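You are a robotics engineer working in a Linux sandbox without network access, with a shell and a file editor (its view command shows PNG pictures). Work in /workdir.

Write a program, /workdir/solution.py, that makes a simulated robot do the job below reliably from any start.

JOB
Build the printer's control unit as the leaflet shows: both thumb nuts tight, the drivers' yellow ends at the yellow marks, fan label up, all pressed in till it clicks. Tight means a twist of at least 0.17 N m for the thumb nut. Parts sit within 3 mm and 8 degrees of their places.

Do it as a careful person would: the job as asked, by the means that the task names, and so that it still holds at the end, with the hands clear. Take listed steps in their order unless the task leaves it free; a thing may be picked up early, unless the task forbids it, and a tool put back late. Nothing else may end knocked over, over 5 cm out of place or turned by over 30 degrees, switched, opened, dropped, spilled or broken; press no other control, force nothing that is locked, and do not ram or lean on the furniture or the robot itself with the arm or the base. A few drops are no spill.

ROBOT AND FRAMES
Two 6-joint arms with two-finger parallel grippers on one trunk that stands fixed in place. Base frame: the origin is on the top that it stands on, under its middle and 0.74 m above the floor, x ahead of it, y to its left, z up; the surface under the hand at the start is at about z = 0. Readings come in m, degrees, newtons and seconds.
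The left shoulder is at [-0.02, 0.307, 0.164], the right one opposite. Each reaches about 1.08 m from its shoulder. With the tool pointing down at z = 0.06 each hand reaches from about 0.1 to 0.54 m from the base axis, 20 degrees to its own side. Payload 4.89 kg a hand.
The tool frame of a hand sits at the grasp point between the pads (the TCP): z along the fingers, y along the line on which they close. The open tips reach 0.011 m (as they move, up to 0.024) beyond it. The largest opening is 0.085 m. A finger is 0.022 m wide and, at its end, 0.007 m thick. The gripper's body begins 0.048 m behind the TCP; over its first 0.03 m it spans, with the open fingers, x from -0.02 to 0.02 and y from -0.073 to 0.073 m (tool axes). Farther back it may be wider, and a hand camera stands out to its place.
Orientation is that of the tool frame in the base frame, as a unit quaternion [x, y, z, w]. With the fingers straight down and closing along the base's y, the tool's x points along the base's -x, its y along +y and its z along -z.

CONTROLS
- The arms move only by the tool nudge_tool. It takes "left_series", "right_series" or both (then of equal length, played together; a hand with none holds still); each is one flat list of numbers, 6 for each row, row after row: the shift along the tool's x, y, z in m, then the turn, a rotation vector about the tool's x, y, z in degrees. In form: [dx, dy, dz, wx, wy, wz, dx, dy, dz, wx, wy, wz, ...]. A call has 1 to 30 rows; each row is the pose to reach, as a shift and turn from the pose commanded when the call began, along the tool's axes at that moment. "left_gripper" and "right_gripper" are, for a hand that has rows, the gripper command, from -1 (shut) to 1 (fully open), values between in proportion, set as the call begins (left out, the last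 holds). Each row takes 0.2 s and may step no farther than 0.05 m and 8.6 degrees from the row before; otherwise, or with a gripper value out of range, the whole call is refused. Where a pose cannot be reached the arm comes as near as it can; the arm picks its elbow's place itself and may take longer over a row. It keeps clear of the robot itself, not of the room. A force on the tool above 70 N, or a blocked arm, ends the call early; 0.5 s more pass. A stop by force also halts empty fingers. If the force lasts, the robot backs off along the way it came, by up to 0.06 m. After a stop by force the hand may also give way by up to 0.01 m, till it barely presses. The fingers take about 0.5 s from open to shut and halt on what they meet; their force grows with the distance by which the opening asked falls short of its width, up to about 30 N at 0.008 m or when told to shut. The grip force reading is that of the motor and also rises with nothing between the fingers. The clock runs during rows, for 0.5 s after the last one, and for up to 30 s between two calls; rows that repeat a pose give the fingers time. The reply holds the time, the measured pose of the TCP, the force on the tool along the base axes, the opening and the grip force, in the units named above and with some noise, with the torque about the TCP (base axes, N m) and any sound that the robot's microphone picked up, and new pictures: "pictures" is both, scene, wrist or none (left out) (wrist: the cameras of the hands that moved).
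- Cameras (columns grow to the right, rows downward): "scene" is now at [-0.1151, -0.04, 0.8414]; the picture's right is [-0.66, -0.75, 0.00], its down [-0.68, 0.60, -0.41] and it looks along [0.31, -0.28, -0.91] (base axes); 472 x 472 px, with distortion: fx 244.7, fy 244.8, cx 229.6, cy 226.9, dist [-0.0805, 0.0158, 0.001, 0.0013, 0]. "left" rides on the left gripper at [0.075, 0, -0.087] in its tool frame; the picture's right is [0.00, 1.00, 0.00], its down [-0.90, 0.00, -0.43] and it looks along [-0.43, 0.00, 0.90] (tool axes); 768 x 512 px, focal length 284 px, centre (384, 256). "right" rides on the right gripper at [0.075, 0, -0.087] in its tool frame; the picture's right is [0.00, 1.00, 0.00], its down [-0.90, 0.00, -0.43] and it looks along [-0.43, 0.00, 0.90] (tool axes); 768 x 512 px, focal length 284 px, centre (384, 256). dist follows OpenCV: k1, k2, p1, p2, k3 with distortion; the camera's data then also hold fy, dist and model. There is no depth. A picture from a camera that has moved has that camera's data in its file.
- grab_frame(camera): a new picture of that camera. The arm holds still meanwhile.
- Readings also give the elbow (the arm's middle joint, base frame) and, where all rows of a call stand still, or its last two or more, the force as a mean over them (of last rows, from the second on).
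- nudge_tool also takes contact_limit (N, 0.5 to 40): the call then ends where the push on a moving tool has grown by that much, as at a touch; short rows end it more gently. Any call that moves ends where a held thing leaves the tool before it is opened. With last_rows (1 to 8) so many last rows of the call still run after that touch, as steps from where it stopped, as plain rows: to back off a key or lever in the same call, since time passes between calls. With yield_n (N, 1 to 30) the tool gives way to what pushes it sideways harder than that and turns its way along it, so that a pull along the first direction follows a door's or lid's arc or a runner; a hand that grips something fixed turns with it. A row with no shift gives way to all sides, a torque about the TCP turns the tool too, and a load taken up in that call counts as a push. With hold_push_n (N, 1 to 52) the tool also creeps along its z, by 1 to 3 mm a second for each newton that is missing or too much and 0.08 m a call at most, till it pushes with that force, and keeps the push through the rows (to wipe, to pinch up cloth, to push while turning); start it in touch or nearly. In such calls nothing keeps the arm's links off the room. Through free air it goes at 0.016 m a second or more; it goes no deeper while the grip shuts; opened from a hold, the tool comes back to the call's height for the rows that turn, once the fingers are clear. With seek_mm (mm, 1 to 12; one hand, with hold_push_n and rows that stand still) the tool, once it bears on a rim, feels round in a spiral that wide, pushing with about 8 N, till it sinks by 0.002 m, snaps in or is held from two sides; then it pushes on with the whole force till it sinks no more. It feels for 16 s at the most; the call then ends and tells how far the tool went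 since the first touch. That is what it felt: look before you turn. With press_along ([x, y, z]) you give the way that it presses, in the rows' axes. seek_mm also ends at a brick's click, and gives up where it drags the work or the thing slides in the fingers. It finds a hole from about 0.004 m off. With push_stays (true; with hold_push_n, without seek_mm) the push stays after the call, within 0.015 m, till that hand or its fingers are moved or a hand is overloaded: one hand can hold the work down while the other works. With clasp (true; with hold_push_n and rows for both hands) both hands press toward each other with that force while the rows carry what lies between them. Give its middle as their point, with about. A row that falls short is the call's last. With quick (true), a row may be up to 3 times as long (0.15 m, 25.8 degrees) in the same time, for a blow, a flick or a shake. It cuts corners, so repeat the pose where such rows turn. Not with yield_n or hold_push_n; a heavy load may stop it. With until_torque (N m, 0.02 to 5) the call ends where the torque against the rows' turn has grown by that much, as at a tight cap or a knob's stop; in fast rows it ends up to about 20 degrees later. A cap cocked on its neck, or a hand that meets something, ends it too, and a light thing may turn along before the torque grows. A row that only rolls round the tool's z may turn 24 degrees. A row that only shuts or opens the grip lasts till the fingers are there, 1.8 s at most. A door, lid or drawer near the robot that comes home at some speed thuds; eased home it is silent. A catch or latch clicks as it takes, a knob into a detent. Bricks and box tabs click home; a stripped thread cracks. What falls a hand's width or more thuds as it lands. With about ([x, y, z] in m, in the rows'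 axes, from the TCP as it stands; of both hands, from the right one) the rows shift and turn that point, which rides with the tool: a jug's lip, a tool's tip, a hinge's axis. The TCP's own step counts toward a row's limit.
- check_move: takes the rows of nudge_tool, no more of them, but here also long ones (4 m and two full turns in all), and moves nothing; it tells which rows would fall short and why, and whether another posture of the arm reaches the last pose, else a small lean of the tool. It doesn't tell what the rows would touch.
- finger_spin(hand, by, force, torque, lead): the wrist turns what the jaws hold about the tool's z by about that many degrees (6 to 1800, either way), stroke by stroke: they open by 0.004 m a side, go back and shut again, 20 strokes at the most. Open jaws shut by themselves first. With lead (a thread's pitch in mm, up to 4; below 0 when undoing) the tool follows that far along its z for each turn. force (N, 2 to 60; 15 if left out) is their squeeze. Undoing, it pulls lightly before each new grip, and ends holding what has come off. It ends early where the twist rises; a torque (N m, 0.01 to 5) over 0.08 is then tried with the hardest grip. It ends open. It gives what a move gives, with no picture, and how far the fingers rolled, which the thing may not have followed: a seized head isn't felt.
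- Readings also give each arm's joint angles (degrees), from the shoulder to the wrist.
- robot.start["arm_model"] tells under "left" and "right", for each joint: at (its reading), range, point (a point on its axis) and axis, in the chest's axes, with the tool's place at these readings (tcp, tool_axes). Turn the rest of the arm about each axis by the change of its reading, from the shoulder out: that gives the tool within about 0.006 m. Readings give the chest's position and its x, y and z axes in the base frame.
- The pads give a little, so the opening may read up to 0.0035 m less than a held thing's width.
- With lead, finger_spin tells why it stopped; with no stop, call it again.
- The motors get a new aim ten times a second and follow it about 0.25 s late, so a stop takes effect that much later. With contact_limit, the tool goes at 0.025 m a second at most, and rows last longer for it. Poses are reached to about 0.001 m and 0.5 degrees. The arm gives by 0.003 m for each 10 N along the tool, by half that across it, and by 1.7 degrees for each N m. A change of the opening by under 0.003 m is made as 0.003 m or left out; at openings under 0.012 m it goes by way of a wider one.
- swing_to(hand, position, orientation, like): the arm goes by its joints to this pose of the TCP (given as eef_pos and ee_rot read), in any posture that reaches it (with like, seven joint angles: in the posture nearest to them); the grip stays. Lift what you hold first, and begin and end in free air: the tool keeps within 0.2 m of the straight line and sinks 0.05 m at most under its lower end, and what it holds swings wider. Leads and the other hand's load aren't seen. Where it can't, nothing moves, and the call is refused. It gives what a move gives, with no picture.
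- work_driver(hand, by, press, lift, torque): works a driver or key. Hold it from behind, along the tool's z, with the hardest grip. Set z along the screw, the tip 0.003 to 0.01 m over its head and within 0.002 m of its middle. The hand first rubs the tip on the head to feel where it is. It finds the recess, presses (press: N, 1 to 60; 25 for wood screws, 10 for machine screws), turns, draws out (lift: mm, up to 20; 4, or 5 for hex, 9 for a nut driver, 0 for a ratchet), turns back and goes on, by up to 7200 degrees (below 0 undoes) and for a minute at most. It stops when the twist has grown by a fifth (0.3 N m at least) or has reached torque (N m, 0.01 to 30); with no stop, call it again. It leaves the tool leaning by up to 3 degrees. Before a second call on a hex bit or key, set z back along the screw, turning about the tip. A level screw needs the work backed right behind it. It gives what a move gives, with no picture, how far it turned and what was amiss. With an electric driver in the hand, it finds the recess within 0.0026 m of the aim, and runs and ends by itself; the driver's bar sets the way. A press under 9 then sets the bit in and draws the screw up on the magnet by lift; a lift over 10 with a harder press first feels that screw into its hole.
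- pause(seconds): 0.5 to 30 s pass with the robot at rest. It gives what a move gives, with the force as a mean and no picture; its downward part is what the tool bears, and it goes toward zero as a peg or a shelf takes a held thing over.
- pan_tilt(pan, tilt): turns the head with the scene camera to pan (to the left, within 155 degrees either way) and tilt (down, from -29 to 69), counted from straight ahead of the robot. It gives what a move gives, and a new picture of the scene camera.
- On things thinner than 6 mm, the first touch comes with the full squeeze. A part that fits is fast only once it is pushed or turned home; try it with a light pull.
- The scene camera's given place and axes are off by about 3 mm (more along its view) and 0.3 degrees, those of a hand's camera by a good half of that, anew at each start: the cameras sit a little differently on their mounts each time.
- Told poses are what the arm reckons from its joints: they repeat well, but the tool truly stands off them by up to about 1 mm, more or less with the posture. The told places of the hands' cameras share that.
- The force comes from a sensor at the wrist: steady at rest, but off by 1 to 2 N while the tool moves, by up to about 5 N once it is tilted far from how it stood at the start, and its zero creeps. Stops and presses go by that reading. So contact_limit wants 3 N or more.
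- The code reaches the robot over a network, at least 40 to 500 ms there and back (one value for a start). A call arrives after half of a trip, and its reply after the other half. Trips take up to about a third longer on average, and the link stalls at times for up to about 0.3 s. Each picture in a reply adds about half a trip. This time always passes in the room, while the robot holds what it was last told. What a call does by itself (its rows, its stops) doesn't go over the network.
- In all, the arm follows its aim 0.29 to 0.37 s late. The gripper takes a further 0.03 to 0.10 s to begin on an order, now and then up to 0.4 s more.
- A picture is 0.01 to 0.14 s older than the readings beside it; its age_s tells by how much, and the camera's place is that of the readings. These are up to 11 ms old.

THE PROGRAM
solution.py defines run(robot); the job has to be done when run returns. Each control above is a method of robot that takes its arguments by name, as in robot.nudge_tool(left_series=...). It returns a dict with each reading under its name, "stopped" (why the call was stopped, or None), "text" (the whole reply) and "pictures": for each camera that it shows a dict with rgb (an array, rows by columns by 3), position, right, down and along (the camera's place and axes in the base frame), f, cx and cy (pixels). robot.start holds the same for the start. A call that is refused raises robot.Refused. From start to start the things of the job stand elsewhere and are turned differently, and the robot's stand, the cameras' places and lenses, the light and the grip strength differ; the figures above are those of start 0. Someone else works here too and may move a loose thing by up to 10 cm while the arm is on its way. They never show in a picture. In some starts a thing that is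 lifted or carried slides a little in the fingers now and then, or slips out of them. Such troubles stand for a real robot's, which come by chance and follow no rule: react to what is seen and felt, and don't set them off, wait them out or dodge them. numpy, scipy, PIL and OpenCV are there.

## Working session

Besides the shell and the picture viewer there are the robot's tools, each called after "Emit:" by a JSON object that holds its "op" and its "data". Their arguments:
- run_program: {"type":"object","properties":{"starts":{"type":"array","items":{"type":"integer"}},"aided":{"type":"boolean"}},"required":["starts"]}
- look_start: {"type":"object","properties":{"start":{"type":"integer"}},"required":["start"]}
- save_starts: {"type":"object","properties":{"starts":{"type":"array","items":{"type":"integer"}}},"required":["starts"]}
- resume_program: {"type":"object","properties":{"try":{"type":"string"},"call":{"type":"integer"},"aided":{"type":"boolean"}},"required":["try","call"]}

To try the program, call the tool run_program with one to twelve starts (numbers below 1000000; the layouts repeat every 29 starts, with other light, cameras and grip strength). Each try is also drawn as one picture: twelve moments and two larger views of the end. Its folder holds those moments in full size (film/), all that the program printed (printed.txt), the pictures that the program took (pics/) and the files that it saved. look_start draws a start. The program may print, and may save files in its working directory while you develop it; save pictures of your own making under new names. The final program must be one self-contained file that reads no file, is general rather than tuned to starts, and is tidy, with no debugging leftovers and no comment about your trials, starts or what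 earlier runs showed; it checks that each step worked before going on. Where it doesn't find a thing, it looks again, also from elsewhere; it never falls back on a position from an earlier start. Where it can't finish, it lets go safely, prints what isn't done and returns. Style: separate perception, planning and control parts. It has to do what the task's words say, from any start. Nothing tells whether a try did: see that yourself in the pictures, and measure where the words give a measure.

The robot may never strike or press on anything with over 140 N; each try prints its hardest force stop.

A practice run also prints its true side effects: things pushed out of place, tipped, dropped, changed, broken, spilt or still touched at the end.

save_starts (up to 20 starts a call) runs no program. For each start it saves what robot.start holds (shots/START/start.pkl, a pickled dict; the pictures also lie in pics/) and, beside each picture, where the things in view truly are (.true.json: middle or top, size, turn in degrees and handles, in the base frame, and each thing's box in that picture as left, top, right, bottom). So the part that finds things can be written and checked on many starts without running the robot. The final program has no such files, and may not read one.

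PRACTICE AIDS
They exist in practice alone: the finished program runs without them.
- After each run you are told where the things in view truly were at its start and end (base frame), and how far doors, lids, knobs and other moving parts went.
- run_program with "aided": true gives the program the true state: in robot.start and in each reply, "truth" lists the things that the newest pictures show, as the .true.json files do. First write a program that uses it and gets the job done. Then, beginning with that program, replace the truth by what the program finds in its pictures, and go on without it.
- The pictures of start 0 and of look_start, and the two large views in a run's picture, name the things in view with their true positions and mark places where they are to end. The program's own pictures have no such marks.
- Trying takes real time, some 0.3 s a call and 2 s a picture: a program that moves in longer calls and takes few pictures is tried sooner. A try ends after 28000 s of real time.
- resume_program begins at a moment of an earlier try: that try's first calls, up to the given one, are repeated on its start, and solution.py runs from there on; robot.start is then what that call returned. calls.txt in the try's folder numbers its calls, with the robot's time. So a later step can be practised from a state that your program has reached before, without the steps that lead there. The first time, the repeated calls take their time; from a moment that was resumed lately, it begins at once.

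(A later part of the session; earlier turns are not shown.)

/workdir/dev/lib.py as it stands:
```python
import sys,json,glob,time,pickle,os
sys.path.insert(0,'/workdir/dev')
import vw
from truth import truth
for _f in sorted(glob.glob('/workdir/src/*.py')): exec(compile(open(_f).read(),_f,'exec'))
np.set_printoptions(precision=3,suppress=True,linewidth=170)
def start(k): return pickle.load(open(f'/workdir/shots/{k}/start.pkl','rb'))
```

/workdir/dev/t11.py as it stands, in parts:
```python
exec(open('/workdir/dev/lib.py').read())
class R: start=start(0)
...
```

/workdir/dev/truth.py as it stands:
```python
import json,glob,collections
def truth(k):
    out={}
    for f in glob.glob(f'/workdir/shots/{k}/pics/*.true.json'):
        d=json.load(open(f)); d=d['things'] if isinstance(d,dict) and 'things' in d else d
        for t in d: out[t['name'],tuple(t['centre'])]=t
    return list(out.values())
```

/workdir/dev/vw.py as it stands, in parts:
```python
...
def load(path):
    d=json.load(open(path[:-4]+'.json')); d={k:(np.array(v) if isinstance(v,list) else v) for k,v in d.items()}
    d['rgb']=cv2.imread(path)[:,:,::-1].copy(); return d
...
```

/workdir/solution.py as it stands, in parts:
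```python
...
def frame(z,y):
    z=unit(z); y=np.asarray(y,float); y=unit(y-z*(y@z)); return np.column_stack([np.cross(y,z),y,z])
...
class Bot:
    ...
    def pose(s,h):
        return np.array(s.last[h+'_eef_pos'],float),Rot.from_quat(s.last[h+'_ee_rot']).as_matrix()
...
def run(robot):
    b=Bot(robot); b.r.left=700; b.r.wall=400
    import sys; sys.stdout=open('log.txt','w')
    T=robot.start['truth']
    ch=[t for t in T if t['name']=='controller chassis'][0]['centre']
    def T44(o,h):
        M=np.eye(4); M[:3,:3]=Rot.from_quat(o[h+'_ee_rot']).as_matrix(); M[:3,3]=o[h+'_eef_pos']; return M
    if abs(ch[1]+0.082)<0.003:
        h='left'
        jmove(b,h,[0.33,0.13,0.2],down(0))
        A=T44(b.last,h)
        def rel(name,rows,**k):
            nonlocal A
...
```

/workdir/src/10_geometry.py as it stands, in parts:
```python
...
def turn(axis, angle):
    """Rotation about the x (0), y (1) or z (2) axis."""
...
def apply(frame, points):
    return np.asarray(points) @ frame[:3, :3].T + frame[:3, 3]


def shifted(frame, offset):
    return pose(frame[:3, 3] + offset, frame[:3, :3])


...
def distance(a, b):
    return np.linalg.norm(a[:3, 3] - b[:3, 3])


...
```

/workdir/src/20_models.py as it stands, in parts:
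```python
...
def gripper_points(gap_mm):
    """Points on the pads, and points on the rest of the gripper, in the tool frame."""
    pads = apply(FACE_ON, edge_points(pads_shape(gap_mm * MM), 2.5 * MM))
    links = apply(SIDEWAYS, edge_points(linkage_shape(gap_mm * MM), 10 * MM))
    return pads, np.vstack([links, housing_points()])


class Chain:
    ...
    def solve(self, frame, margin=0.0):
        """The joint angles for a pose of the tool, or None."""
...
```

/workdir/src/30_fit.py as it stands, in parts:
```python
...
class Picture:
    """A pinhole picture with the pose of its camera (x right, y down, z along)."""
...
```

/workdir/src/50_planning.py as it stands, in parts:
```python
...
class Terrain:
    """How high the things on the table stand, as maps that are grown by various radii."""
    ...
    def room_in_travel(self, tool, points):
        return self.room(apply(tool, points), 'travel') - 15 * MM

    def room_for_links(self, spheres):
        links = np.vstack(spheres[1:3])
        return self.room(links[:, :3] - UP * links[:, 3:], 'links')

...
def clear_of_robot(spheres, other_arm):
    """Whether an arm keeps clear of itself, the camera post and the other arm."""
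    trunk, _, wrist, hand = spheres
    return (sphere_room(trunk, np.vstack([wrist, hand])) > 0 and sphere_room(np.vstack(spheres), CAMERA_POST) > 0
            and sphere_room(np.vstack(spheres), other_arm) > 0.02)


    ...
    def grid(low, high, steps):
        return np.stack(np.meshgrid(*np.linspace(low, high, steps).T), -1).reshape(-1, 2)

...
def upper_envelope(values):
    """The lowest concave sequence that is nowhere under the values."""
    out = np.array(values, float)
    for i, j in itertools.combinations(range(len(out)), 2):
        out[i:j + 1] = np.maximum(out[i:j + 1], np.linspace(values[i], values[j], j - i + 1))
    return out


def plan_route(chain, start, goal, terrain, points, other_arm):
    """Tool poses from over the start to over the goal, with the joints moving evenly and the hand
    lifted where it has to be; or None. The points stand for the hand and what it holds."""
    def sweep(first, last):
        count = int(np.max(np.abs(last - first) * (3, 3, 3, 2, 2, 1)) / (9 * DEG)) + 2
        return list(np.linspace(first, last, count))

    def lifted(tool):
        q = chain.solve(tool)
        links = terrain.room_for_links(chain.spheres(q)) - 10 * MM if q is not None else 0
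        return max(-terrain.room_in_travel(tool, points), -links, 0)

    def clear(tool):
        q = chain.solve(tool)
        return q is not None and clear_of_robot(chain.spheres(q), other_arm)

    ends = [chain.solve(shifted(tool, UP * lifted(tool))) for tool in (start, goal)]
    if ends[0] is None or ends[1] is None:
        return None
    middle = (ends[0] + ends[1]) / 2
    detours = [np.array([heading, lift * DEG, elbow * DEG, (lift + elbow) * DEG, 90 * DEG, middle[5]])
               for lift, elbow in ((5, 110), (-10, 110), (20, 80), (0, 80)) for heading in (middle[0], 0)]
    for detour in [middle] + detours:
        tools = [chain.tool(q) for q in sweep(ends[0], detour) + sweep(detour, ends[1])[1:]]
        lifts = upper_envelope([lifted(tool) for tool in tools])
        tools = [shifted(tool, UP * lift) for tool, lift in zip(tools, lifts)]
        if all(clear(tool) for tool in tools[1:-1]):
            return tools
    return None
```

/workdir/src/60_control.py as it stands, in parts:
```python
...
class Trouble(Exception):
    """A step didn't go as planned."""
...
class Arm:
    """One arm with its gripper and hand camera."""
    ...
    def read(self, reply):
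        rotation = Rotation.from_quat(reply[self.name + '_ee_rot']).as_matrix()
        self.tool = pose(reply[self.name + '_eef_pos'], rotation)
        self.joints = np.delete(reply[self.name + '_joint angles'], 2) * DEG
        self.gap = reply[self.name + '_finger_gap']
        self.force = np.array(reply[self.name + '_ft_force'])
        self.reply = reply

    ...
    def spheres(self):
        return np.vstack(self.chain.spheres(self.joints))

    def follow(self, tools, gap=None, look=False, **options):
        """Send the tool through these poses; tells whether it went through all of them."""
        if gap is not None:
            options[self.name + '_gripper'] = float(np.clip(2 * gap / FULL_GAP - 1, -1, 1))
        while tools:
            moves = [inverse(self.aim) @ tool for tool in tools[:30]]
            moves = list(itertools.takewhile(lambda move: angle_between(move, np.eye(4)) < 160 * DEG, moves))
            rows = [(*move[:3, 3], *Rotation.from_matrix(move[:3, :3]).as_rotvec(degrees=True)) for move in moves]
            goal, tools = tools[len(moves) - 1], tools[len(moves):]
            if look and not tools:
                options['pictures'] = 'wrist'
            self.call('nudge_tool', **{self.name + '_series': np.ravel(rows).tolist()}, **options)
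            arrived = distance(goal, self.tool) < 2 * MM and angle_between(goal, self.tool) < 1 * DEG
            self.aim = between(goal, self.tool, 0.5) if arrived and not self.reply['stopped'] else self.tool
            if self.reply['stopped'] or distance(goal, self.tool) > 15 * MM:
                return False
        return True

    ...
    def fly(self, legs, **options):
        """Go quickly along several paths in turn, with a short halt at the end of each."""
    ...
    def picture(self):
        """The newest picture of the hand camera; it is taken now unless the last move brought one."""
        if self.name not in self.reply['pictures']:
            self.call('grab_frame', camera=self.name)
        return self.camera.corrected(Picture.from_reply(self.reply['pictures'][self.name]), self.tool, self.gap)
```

```bash
cd /workdir; cat >> src/50_planning.py <<'E'


def hand_pose(position, heading, tilt=0.0):
    """The fingers pointing down; at heading 0 the camera is on the robot's side."""
    return pose(position, turn(2, heading) @ np.diag([-1.0, 1, -1]) @ turn(1, tilt))


SURVEY_VIEWS = [(name, hand_pose((x, y, 0.3), heading * DEG, tilt * DEG)) for name, x, y, heading, tilt in (
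    ('left', 0.5, 0.0, 0, 0), ('left', 0.2, 0.0, 0, 0), ('left', 0.3, 0.1, -90, 20), ('left', 0.5, 0.2, 45, 20),
    ('right', 0.4, -0.2, 45, 20), ('right', 0.4, -0.5, -45, 20), ('right', 0.4, -0.7, -45, 20),
    ('right', 0.5, -0.8, 45, 20), ('right', 0.3, -0.9, -90, 20))]


def views_of(point, reach, arms, terrain, avoid=None):
    """(arm, tool) from which a camera sees a point from about this far above, the handiest first.
    With `avoid`, the camera keeps away from that position."""
    options = []
    for arm, heading, tilt, slant in itertools.product(arms, np.arange(12) * 30 * DEG, (0, 25, -25), (12, 28)):
        tool = hand_pose((0, 0, 0), heading, tilt * DEG)
        ray = tool[:3, :3] @ turn(1, -slant * DEG)[:, 2]
        tool = shifted(tool, point - reach * ray - apply(tool, arm.camera.mount[:3, 3]))
        q = arm.chain.solve(tool, 8 * DEG)
        if q is not None and (avoid is None or np.linalg.norm(point - reach * ray - avoid) > 0.4 * reach):
            lift = max(-terrain.room_in_travel(tool, np.vstack(gripper_points(85))), 0)
            cost = 2 * np.arccos(-ray[2]) + 0.01 * abs(tilt) + 25 * lift + 0.3 * np.abs(q - arm.joints).max()
            options.append((cost + 0.5 * (not arm.other.is_parked()), arm, shifted(tool, UP * lift)))
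    for _, arm, tool in sorted(options, key=lambda option: option[0]):
        q = arm.chain.solve(tool, 8 * DEG)
        if q is not None and terrain.room_for_links(arm.chain.spheres(q)) > 0:
            if clear_of_robot(arm.chain.spheres(q), arm.other.parked):
                yield arm, tool
E
python - <<'E'
s=open('/workdir/src/60_control.py').read()
s=s.replace('''    def follow(self''','''    def is_parked(self):
        return np.abs(self.joints - self.park_joints).max() < 5 * DEG

    def follow(self''',1)
s+='''
    def travel(self, goal, terrain, load=None, gap=None, look=False):
        """Rise, cross over and come down at the goal. The load is points in the tool frame."""
        if not self.other.is_parked():
            self.other.cross(self.other.chain.tool(self.other.park_joints), terrain)
        self.cross(goal, terrain, load, gap, look)

    def cross(self, goal, terrain, load=None, gap=None, look=False):
        gaps = {round(width / MM) for width in (self.gap, self.gap if gap is None or load is not None else gap)}
        points = np.vstack([part for width in gaps for part in gripper_points(width)])[::3]
        points = points if load is None else np.vstack([points, load])
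        route = plan_route(self.chain, self.aim, goal, terrain, points, self.other.spheres())
        if route is None:
            raise Trouble(f'no way for the {self.name} arm')
        legs = [[self.aim, route[0]], route, [route[-1], goal]]
        if gap is not None and gap > self.gap + 3 * MM and distance(self.aim, route[0]) > 2 * MM:
            self.fly(legs[:1])
            legs = legs[1:]
        self.fly(legs, gap=gap, look=look)
'''
open('/workdir/src/60_control.py','w').write(s)
E
cat > dev/guard.py <<'E'


import time, pickle, sys, traceback
class Guard:
    def __init__(s,r,calls,wall):
        s.r=r; s.left=calls; s.t0=time.time(); s.wall=wall; s.start=r.start; s.Refused=r.Refused; s.n=0; s.truth=r.start.get('truth'); s.clock=0
        s.f=open('calls.log','w')
    def __getattr__(s,n):
        def f(**k):
            s.left-=1; s.n+=1
            if s.left<0 or time.time()-s.t0>s.wall: raise SystemError('guard')
            t=time.time(); o=getattr(s.r,n)(**k); s.clock=o.get('clock',s.clock)
            if o.get('truth'): s.truth=o['truth']
            kk={a:(f'{len(b)//6} rows '+str(np.round(b[-6:],4).tolist()) if a.endswith('series') else b) for a,b in k.items()}
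            s.f.write(f'#{s.n} {n} {kk} wall {time.time()-t:.1f} total {time.time()-s.t0:.0f}\n'+'\n'.join('    '+l for l in o['text'].split('\n') if 'joint' not in l and 'elbow' not in l and 'chest' not in l and 'head pan' not in l)+'\n'); s.f.flush()
            return o
        return f
LOG=open('log.txt','w')
def log(*a):
    print(*a,file=LOG); LOG.flush()
np.set_printoptions(precision=4,suppress=True,linewidth=170)
def pack(p): return ((p.rgb*255+.5).astype(np.uint8),p.eye,p.focal,p.centre,p.usable)
E
cat > dev/build.sh <<'E'
#!/bin/bash
# usage: build.sh [dev script]
cd /workdir
if [ -z "$1" ]; then cat src/*.py > solution.py; else cat src/*.py dev/guard.py "$1" > solution.py; fi
python -c "import ast;ast.parse(open('/workdir/solution.py').read())"; wc -l solution.py
E
chmod +x dev/build.sh
python - <<'E'
import sys; sys.path.insert(0,'/workdir/dev')
from truth import truth
T={}
for k in range(29):
    t=truth(k); ch=[x for x in t if x['name']=='controller chassis'][0]
    T[tuple(ch['centre'][:2])]=[(x['name'],x['centre'],x.get('size'),x.get('yaw'),x.get('tilt')) for x in t if 'size' in x]
open('/workdir/dev/truthtab.py','w').write('TRUTH='+repr(T)+'\n')
E
cat dev/truthtab.py - > dev/x5.py <<'E'
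def run(robot):
    robot=Guard(robot,150,700)
    ch=[t for t in robot.truth if t['name']=='controller chassis'][0]
    T=TRUTH[tuple(ch['centre'][:2])]
    arms={h:Arm(robot,h) for h in('left','right')}
    arms['left'].other=arms['right']; arms['right'].other=arms['left']
    X=MAP_LOW[0]+(np.arange(MAP_SHAPE[0])+.5)*MAP_CELL
    prior=np.float32(np.interp(X,[0.48,0.70,0.76,0.77],[0.07,0.27,0.27,1.0]))[:,None]*np.ones(MAP_SHAPE,np.float32)
    ter=Terrain(prior,[]); out=[]
    def save(tag,a,extra=None):
        out.append((tag,a.name,pack(a.picture()),np.vstack([*a.chain.spheres(a.joints)[:3],a.other.spheres()]),extra))
    for h,tool in SURVEY_VIEWS:
        try:
            arms[h].travel(tool,ter,look=True); save('survey',arms[h])
        except Trouble as e: log('survey',h,e)
    log('survey done',robot.clock)
    ter=Terrain(np.where(prior>0.07,prior,0.042).astype(np.float32),[])
    seen=set()
    for t in sorted(T,key=lambda t:t[1][1]):
        if 'leaflet' in t[0] or 'stand' in t[0]: continue
        if t[0] in seen and t[0] not in('blade fuse',): continue
        seen.add(t[0])
        reach={'controller chassis':0.24,'control board':0.19,'fan bridge':0.22}.get(t[0],0.155)
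        avoid=None
        for rep in range(2 if 'chassis' in t[0] else 1):
            for a,tool in itertools.islice(views_of(np.array(t[1]),reach,list(arms.values()),ter,avoid),3):
                try:
                    a.travel(tool,ter,look=True); save('close',a,t); avoid=a.picture().eye[:3,3]; break
                except Trouble as e: log(t[0],a.name,e)
            else: log('no view',t)
    pickle.dump(out,open('data.pkl','wb'))
    log('done',robot.clock,time.time()-robot.t0)
E
dev/build.sh dev/x5.py
```

```text
1216 solution.py
```

Emit:
{"op": "run_program", "data": {"starts": [0,1], "aided": true}}

```text
start 0: the program ran to its end; ended at 58 s after 23 calls; force stops 0; side effects: none; picture: runs/008_start0/film.png
truly, at the start (base frame, m): controller chassis middle [0.31, -0.488, 0.02], turned -90.0 degrees; control board middle [0.102, -0.225, 0.014], turned -144.0 degrees; stepper driver middle [0.164, -0.6, 0.007], turned 54.0 degrees; stepper driver middle [0.09, -0.649, 0.007], turned 177.0 degrees; stepper driver middle [0.233, -0.733, 0.007], turned -40.0 degrees; stepper driver middle [0.344, -0.743, 0.007], turned -22.0 degrees; terminal block middle [0.393, -0.678, 0.007], turned 54.0 degrees; terminal block middle [0.464, -0.522, 0.007], turned 139.0 degrees; terminal block middle [0.402, -0.795, 0.007], turned -58.0 degrees; blade fuse middle [0.431, -0.474, 0.003], turned 175.0 degrees; blade fuse middle [0.628, -0.14, 0.003], turned 82.0 degrees; relay middle [0.425, 0.007, 0.008], turned 138.0 degrees; radio module middle [0.481, -0.183, 0.009], turned -45.0 degrees; thumb nut middle [0.502, -0.359, 0.009], turned -114.0 degrees; thumb nut middle [0.448, -0.303, 0.009], turned -28.0 degrees; fan bridge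 middle [0.464, -0.669, 0.032], turned -1.0 degrees
truly, at the end (base frame, m): controller chassis middle [0.31, -0.488, 0.02], turned -90.0 degrees; control board middle [0.102, -0.225, 0.014], turned -144.0 degrees; stepper driver middle [0.09, -0.649, 0.007], turned 177.0 degrees; stepper driver middle [0.233, -0.733, 0.007], turned -40.0 degrees; blade fuse middle [0.628, -0.14, 0.003], turned 82.0 degrees; relay middle [0.425, 0.007, 0.008], turned 138.0 degrees; radio module middle [0.481, -0.183, 0.009], turned -45.0 degrees; thumb nut middle [0.502, -0.359, 0.009], turned -114.0 degrees; thumb nut middle [0.448, -0.303, 0.009], turned -28.0 degrees; planet gear middle [0.353, 0.086, 0.01], turned -68.0 degrees; pin cap middle [0.428, 0.096, 0.006], turned 90.0 degrees; bronze bush middle [0.28, 0.075, 0.01], turned -90.0 degrees; planet gear middle [0.361, 0.156, 0.01], turned -79.0 degrees; pin cap middle [0.428, 0.156, 0.006], turned 90.0 degrees; bronze bush middle [0.274, 0.123, 0.01], turned -90.0 degrees; bronze bush middle [0.268, 0.171, 0.01], turned -90.0 degrees

start 1: the program ran to its end; ended at 75 s after 25 calls; force stops 1, the hardest at 70 N; side effects: none; picture: runs/008_start1/film.png
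truly, at the start (base frame, m): controller chassis middle [0.269, -0.082, 0.02], turned 83.0 degrees; control board middle [0.181, 0.228, 0.014], turned -46.0 degrees; stepper driver middle [0.259, -0.309, 0.007], turned 11.0 degrees; terminal block middle [0.347, -0.331, 0.007], turned -153.0 degrees; terminal block middle [0.147, -0.134, 0.007], turned -85.0 degrees; terminal block middle [0.144, -0.235, 0.007], turned 144.0 degrees; blade fuse middle [0.317, 0.224, 0.003], turned -33.0 degrees; blade fuse middle [0.436, -0.116, 0.003], turned 83.0 degrees; relay middle [0.323, 0.306, 0.008], turned -148.0 degrees; radio module middle [0.436, 0.198, 0.009], turned 42.0 degrees; thumb nut middle [0.445, -0.057, 0.009], turned 121.0 degrees; thumb nut middle [0.42, 0.011, 0.009], turned 34.0 degrees; fan bridge middle [0.512, -0.331, 0.026], turned 85.0 degrees; board fan middle [0.441, -0.208, 0.008], turned 55.0 degrees; control unit leaflet middle [0.595, -0.048, 0.133], turned -90.0 degrees; fuse stand middle [0.353, 0.131, 0.006], turned -90.0 degrees
truly, at the end (base frame, m): controller chassis middle [0.269, -0.082, 0.02], turned 83.0 degrees; control board middle [0.181, 0.228, 0.014], turned -46.0 degrees; stepper driver middle [0.138, -0.321, 0.007], turned -110.0 degrees; stepper driver middle [0.092, -0.308, 0.007], turned 85.0 degrees; stepper driver middle [0.188, -0.397, 0.007], turned -54.0 degrees; stepper driver middle [0.259, -0.309, 0.007], turned 11.0 degrees; stepper driver middle [0.311, -0.431, 0.007], turned 39.0 degrees; terminal block middle [0.347, -0.331, 0.007], turned -153.0 degrees; terminal block middle [0.147, -0.134, 0.007], turned -85.0 degrees; terminal block middle [0.144, -0.235, 0.007], turned 144.0 degrees; blade fuse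 middle [0.317, 0.224, 0.003], turned -33.0 degrees; relay middle [0.323, 0.306, 0.008], turned -148.0 degrees; radio module middle [0.436, 0.198, 0.009], turned 42.0 degrees; thumb nut middle [0.445, -0.057, 0.009], turned 121.0 degrees; thumb nut middle [0.42, 0.011, 0.009], turned 34.0 degrees; fan bridge middle [0.512, -0.331, 0.026], turned 85.0 degrees
```

```bash
cd /workdir; cat runs/008_start0/log.txt runs/008_start1/log.txt; head -30 runs/008_start1/calls.log | cut -c1-250; grep -n -i -B6 -A8 "stop" runs/008_start1/calls.log | cut -c1-250 | head -60
```

```text
survey done 30.8
done 58.2 41.13859152793884
survey done 34.0
control board left the right arm did not get there (stopped in row 15 (right hand): the force on the tool passed its limit at 70 N (the readings are from after the stop); the commanded pose is now the measured one)
done 74.4 50.57519578933716
#1 nudge_tool {'right_series': '15 rows [0.4666, -0.3861, -0.0358, -0.0, -0.0, 55.0]', 'quick': True} wall 1.9 total 2
    clock: 4.3
    left_eef_pos: [0.5535, 0.0901, 0.3315]
    left_ee_rot: [0.001, 1.0, 0.0, 0.0]
    left_ft_force: [-0.3, -0.3, 0.2]
    left_mean force: [-0.23, -0.04, 0.05]
    left_torque: [0.04, -0.04, 0.0]
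    left_finger_gap: 0.0852
    left_grasp_force: 0.1
    right_eef_pos: [0.1573, -0.8327, 0.3169]
    right_ee_rot: [0.462, 0.887, 0.0, 0.001]
    right_ft_force: [0.4, 0.0, 0.0]
    right_mean force: [-0.19, 0.16, -0.11]
    right_torque: [0.0, 0.04, 0.02]
    right_finger_gap: 0.0852
    right_grasp_force: 0.0
#2 nudge_tool {'left_series': '5 rows [0.0533, -0.0902, 0.0315, 0.0, 0.0, -0.1146]', 'quick': True, 'pictures': 'wrist'} wall 1.5 total 4
    clock: 6.1
    left_eef_pos: [0.5002, -0.0001, 0.3002]
    left_ee_rot: [0.001, 1.0, 0.0, 0.0]
    left_ft_force: [-0.2, 0.7, 0.5]
    left_mean force: [-0.19, -0.16, 0.27]
    left_torque: [-0.1, -0.02, 0.0]
    left_finger_gap: 0.0852
    left_grasp_force: 0.1
    right_eef_pos: [0.1572, -0.8328, 0.3169]
    right_ee_rot: [0.462, 0.887, 0.0, 0.001]
    right_ft_force: [0.6, 0.0, 0.1]
    right_mean force: [0.53, 0.0, 0.0]
    right_torque: [0.01, 0.06, 0.02]
343-    right_eef_pos: [0.626, -0.283, 0.2992]
344-    right_ee_rot: [0.614, 0.79, 0.006, 0.004]
345-    right_ft_force: [-4.1, 2.3, 1.4]
346-    right_torque: [-0.09, -0.17, 0.26]
347-    right_finger_gap: 0.0847
348-    right_grasp_force: 0.0
349:    stops so far: 1, the hardest at 70 N
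350:    stopped in row 15 (right hand): the force on the tool passed its limit at 70 N (the readings are from after the stop); the commanded pose is now the measured one
351-#23 nudge_tool {'right_series': '18 rows [-0.4174, -0.5889, -0.0269, 0.8255, 0.0895, -20.7094]', 'quick': True} wall 2.1 total 46
352-    clock: 69.0
353-    left_eef_pos: [0.4669, 0.5416, 0.3175]
354-    left_ee_rot: [-0.299, 0.954, -0.001, -0.001]
355-    left_ft_force: [-0.1, -0.9, 0.5]
356-    left_mean force: [-0.34, -0.7, 0.63]
357-    left_torque: [0.12, -0.01, 0.0]
358-    left_finger_gap: 0.0852
--
361-    right_ee_rot: [0.465, 0.885, 0.0, -0.005]
362-    right_ft_force: [0.4, 0.3, -0.4]
363-    right_mean force: [-0.37, 0.19, -0.37]
364-    right_torque: [-0.06, 0.07, 0.03]
365-    right_finger_gap: 0.0852
366-    right_grasp_force: 0.0
367:    stops so far: 1, the hardest at 70 N
368-#24 nudge_tool {'left_series': '12 rows [0.3964, -0.1059, 0.2259, -7.6702, 24.2173, 34.3268]', 'quick': True, 'pictures': 'wrist'} wall 2.4 total 49
369-    clock: 72.2
370-    left_eef_pos: [0.2018, 0.2279, 0.0926]
371-    left_ee_rot: [0.0, 0.976, -0.002, -0.216]
372-    left_ft_force: [0.7, -0.2, 0.4]
373-    left_mean force: [0.12, -0.34, -0.17]
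374-    left_torque: [0.04, 0.09, 0.01]
375-    left_finger_gap: 0.0852
--
378-    right_ee_rot: [0.465, 0.885, 0.0, -0.005]
379-    right_ft_force: [0.4, 0.1, -0.4]
380-    right_mean force: [0.36, 0.08, -0.5]
381-    right_torque: [-0.04, 0.05, 0.02]
382-    right_finger_gap: 0.0852
383-    right_grasp_force: 0.0
384:    stops so far: 1, the hardest at 70 N
385-#25 nudge_tool {'left_series': '6 rows [-0.1525, 0.0997, -0.0483, 6.4257, -24.4324, -29.519]', 'quick': True, 'pictures': 'wrist'} wall 1.6 total 50
386-    clock: 74.4
387-    left_eef_pos: [0.3608, 0.3268, 0.0717]
388-    left_ee_rot: [-0.259, 0.966, 0.0, 0.0]
389-    left_ft_force: [-0.2, -0.6, -0.3]
390-    left_mean force: [0.5, 0.0, 0.36]
391-    left_torque: [0.09, -0.03, 0.01]
392-    left_finger_gap: 0.0852
--
395-    right_ee_rot: [0.465, 0.885, 0.0, -0.005]
396-    right_ft_force: [0.5, 0.2, -0.7]
397-    right_mean force: [0.32, 0.07, -0.49]
398-    right_torque: [-0.04, 0.07, 0.02]
399-    right_finger_gap: 0.0852
400-    right_grasp_force: 0.1
401:    stops so far: 1, the hardest at 70 N
```

View /workdir/runs/008_start1/film.png

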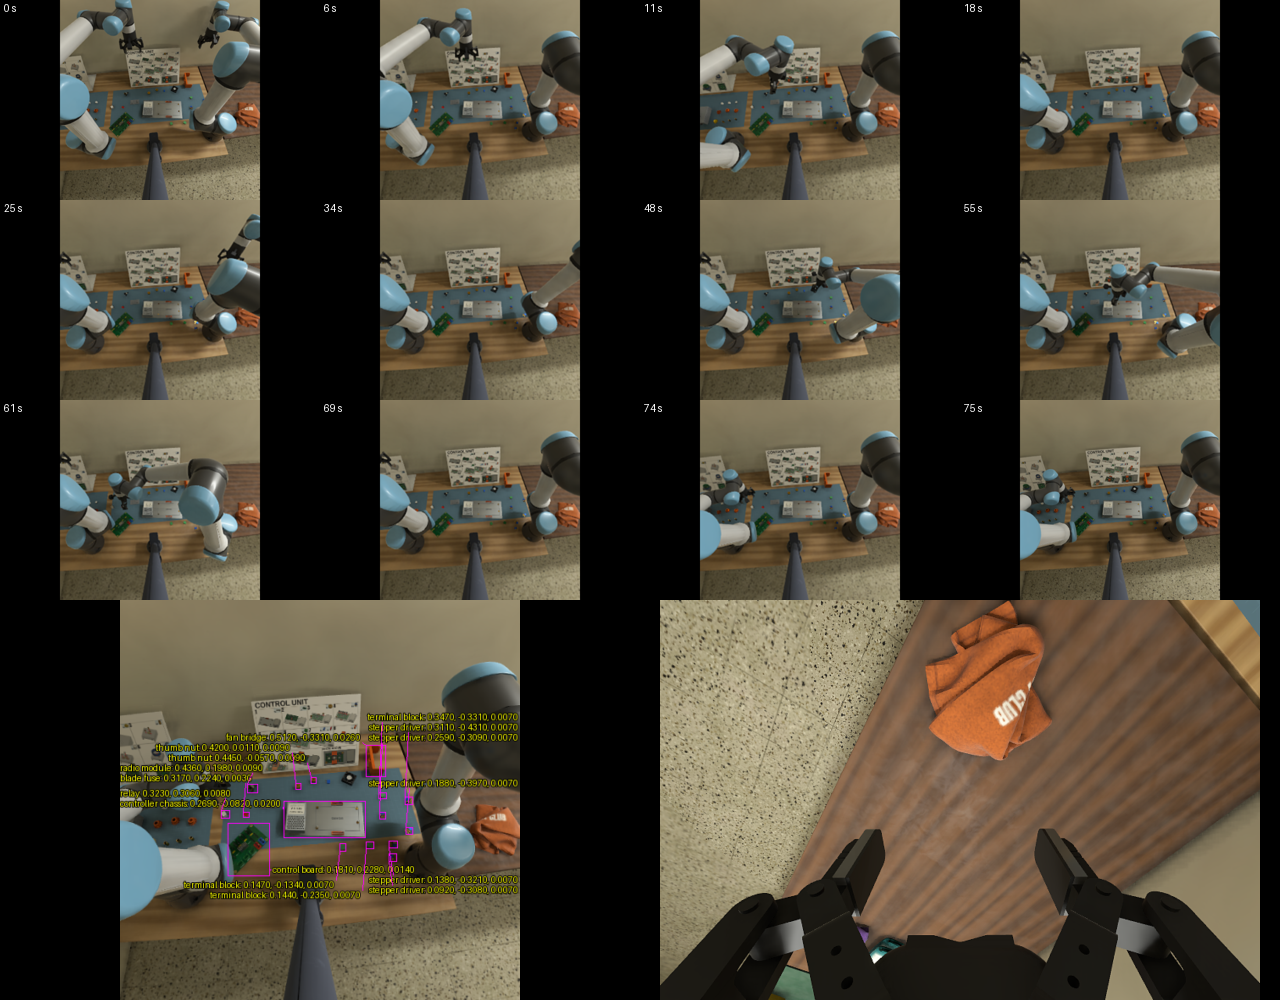

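```bash
cd /workdir; cat >> dev/lib.py <<'E'
def unpack(t): return Picture(t[0].astype(np.float32)/255,t[1],t[2],t[3],t[4])
def data(path): return [(tag,h,unpack(p),S,e) for tag,h,p,S,e in pickle.load(open(path,'rb'))]
def u8(x): return (np.clip(x,0,1)*255).astype(np.uint8)
E
cat > dev/t12.py <<'E'
exec(open('/workdir/dev/lib.py').read())
D=data('runs/008_start1/data.pkl')
vw.save('a',vw.grid([cv2.resize(u8(p.rgb**.75),None,fx=.68,fy=.68,interpolation=cv2.INTER_AREA) for tag,h,p,S,e in D if tag=='survey'],3))
E
python dev/t12.py
```

```text
(no output)
```

View /workdir/v/a.png

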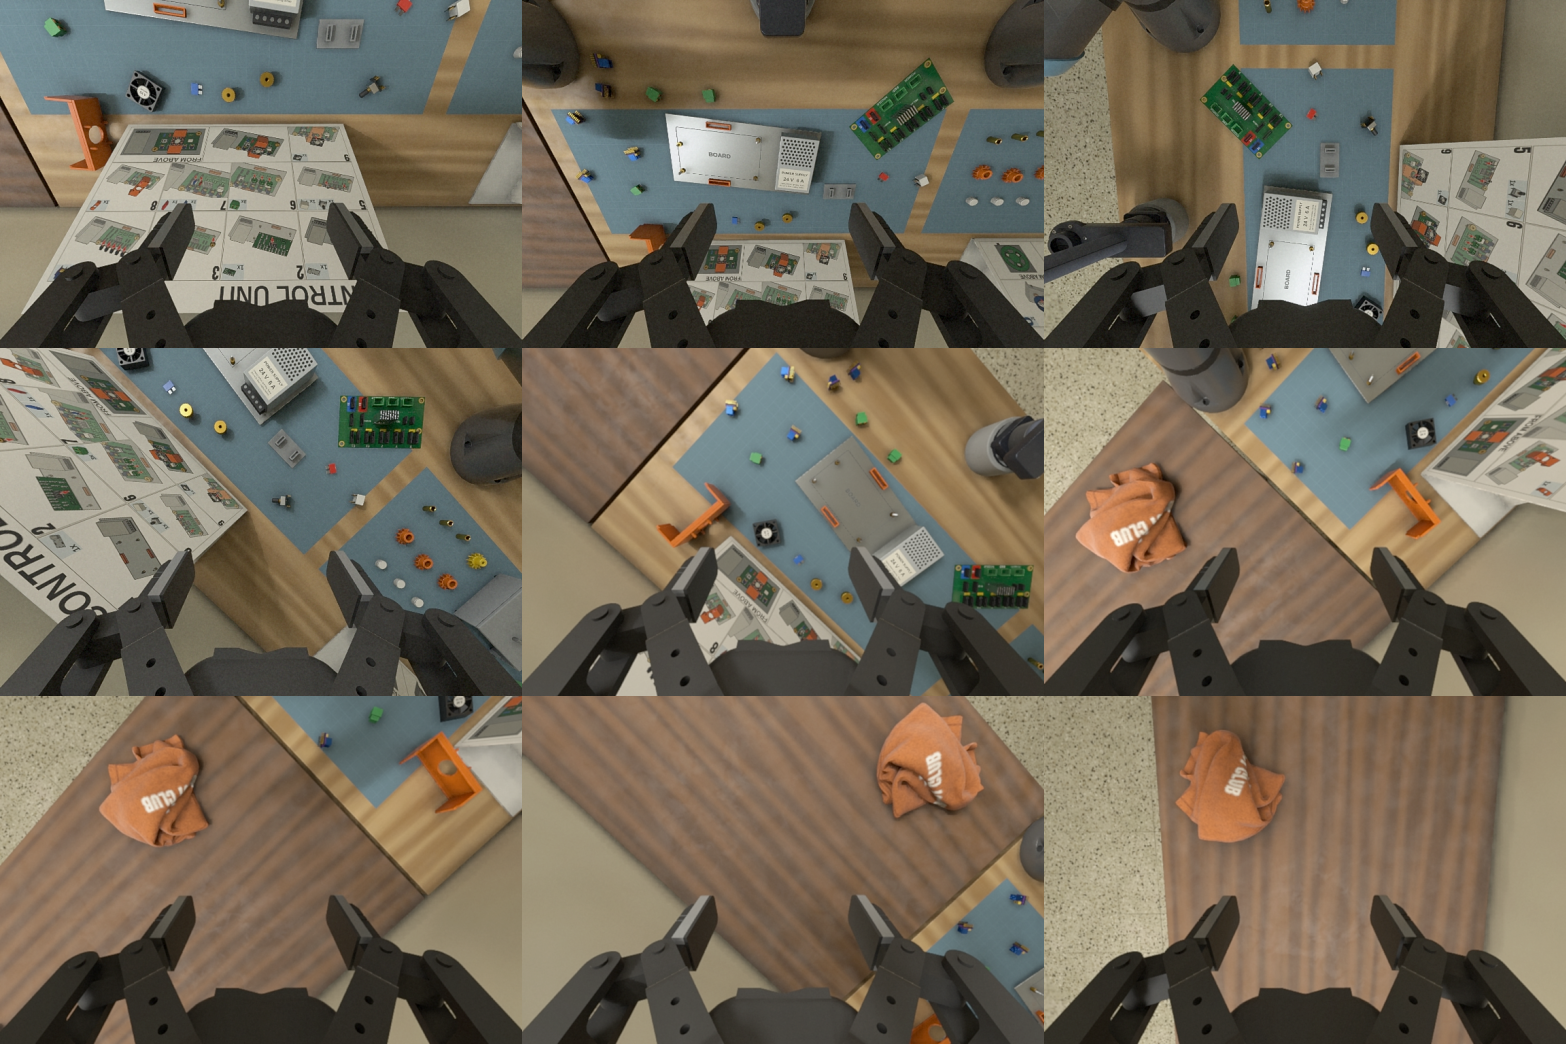

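```bash
cd /workdir; python - <<'E'
s=open('/workdir/src/50_planning.py').read()
a=s.index("def plan_route"); b=s.index("def hand_pose")
s=s[:a]+'''def plan_route(chain, start, goal, terrain, points, other_arm):
    """Tool poses from over the start to over the goal, straight or round the arm's base, and
    lifted where they have to be; or None. The points stand for the hand and what it holds."""
    def sweep(first, last, straight):
        count = int(np.max(np.abs(last - first) * (3, 3, 3, 2, 2, 1)) / (9 * DEG)) + 2
        tools = [chain.tool(q) for q in np.linspace(first, last, count)]
        line = np.linspace(tools[0][:3, 3], tools[-1][:3, 3], count)
        return [pose(position, tool[:3, :3]) for position, tool in zip(line, tools)] if straight else tools

    def lift_for(tool):
        q = chain.solve(tool)
        links = terrain.room_for_links(chain.spheres(q)) - 10 * MM if q is not None else 0
        return max(-terrain.room_in_travel(tool, points), -links, 0)

    def lifted(tools):
        lifts = upper_envelope([lift_for(tool) for tool in tools])
        tools = [shifted(tool, UP * lift) for tool, lift in zip(tools, lifts)]
        joints = [chain.solve(tool) for tool in tools]
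        if any(q is None for q in joints) or np.abs(np.diff(joints, axis=0)).max() > 30 * DEG:
            return None
        return tools if all(clear_of_robot(chain.spheres(q), other_arm) for q in joints[1:-1]) else None

    first, last = (chain.solve(shifted(tool, UP * lift_for(tool))) for tool in (start, goal))
    if first is None or last is None:
        return None
    middle = (first + last) / 2
    detours = [np.array([heading, lift * DEG, elbow * DEG, (lift + elbow) * DEG, 90 * DEG, middle[5]])
               for lift, elbow in ((-5, 115), (-15, 110), (5, 95), (-5, 85)) for heading in (middle[0], 0)]
    routes = itertools.chain(
        (sweep(first, last, straight) for straight in (True, False)),
        (sweep(first, detour, straight) + sweep(detour, last, straight)[1:]
         for detour in detours for straight in (True, False)))
    return next(filter(None, map(lifted, routes)), None)


'''+s[b:]
open('/workdir/src/50_planning.py','w').write(s)
E
sed -i 's/\[0.48,0.70,0.76,0.77\]/[0.48,0.66,0.685,0.69]/' dev/x5.py; dev/build.sh dev/x5.py
```

```text
1220 solution.py
```

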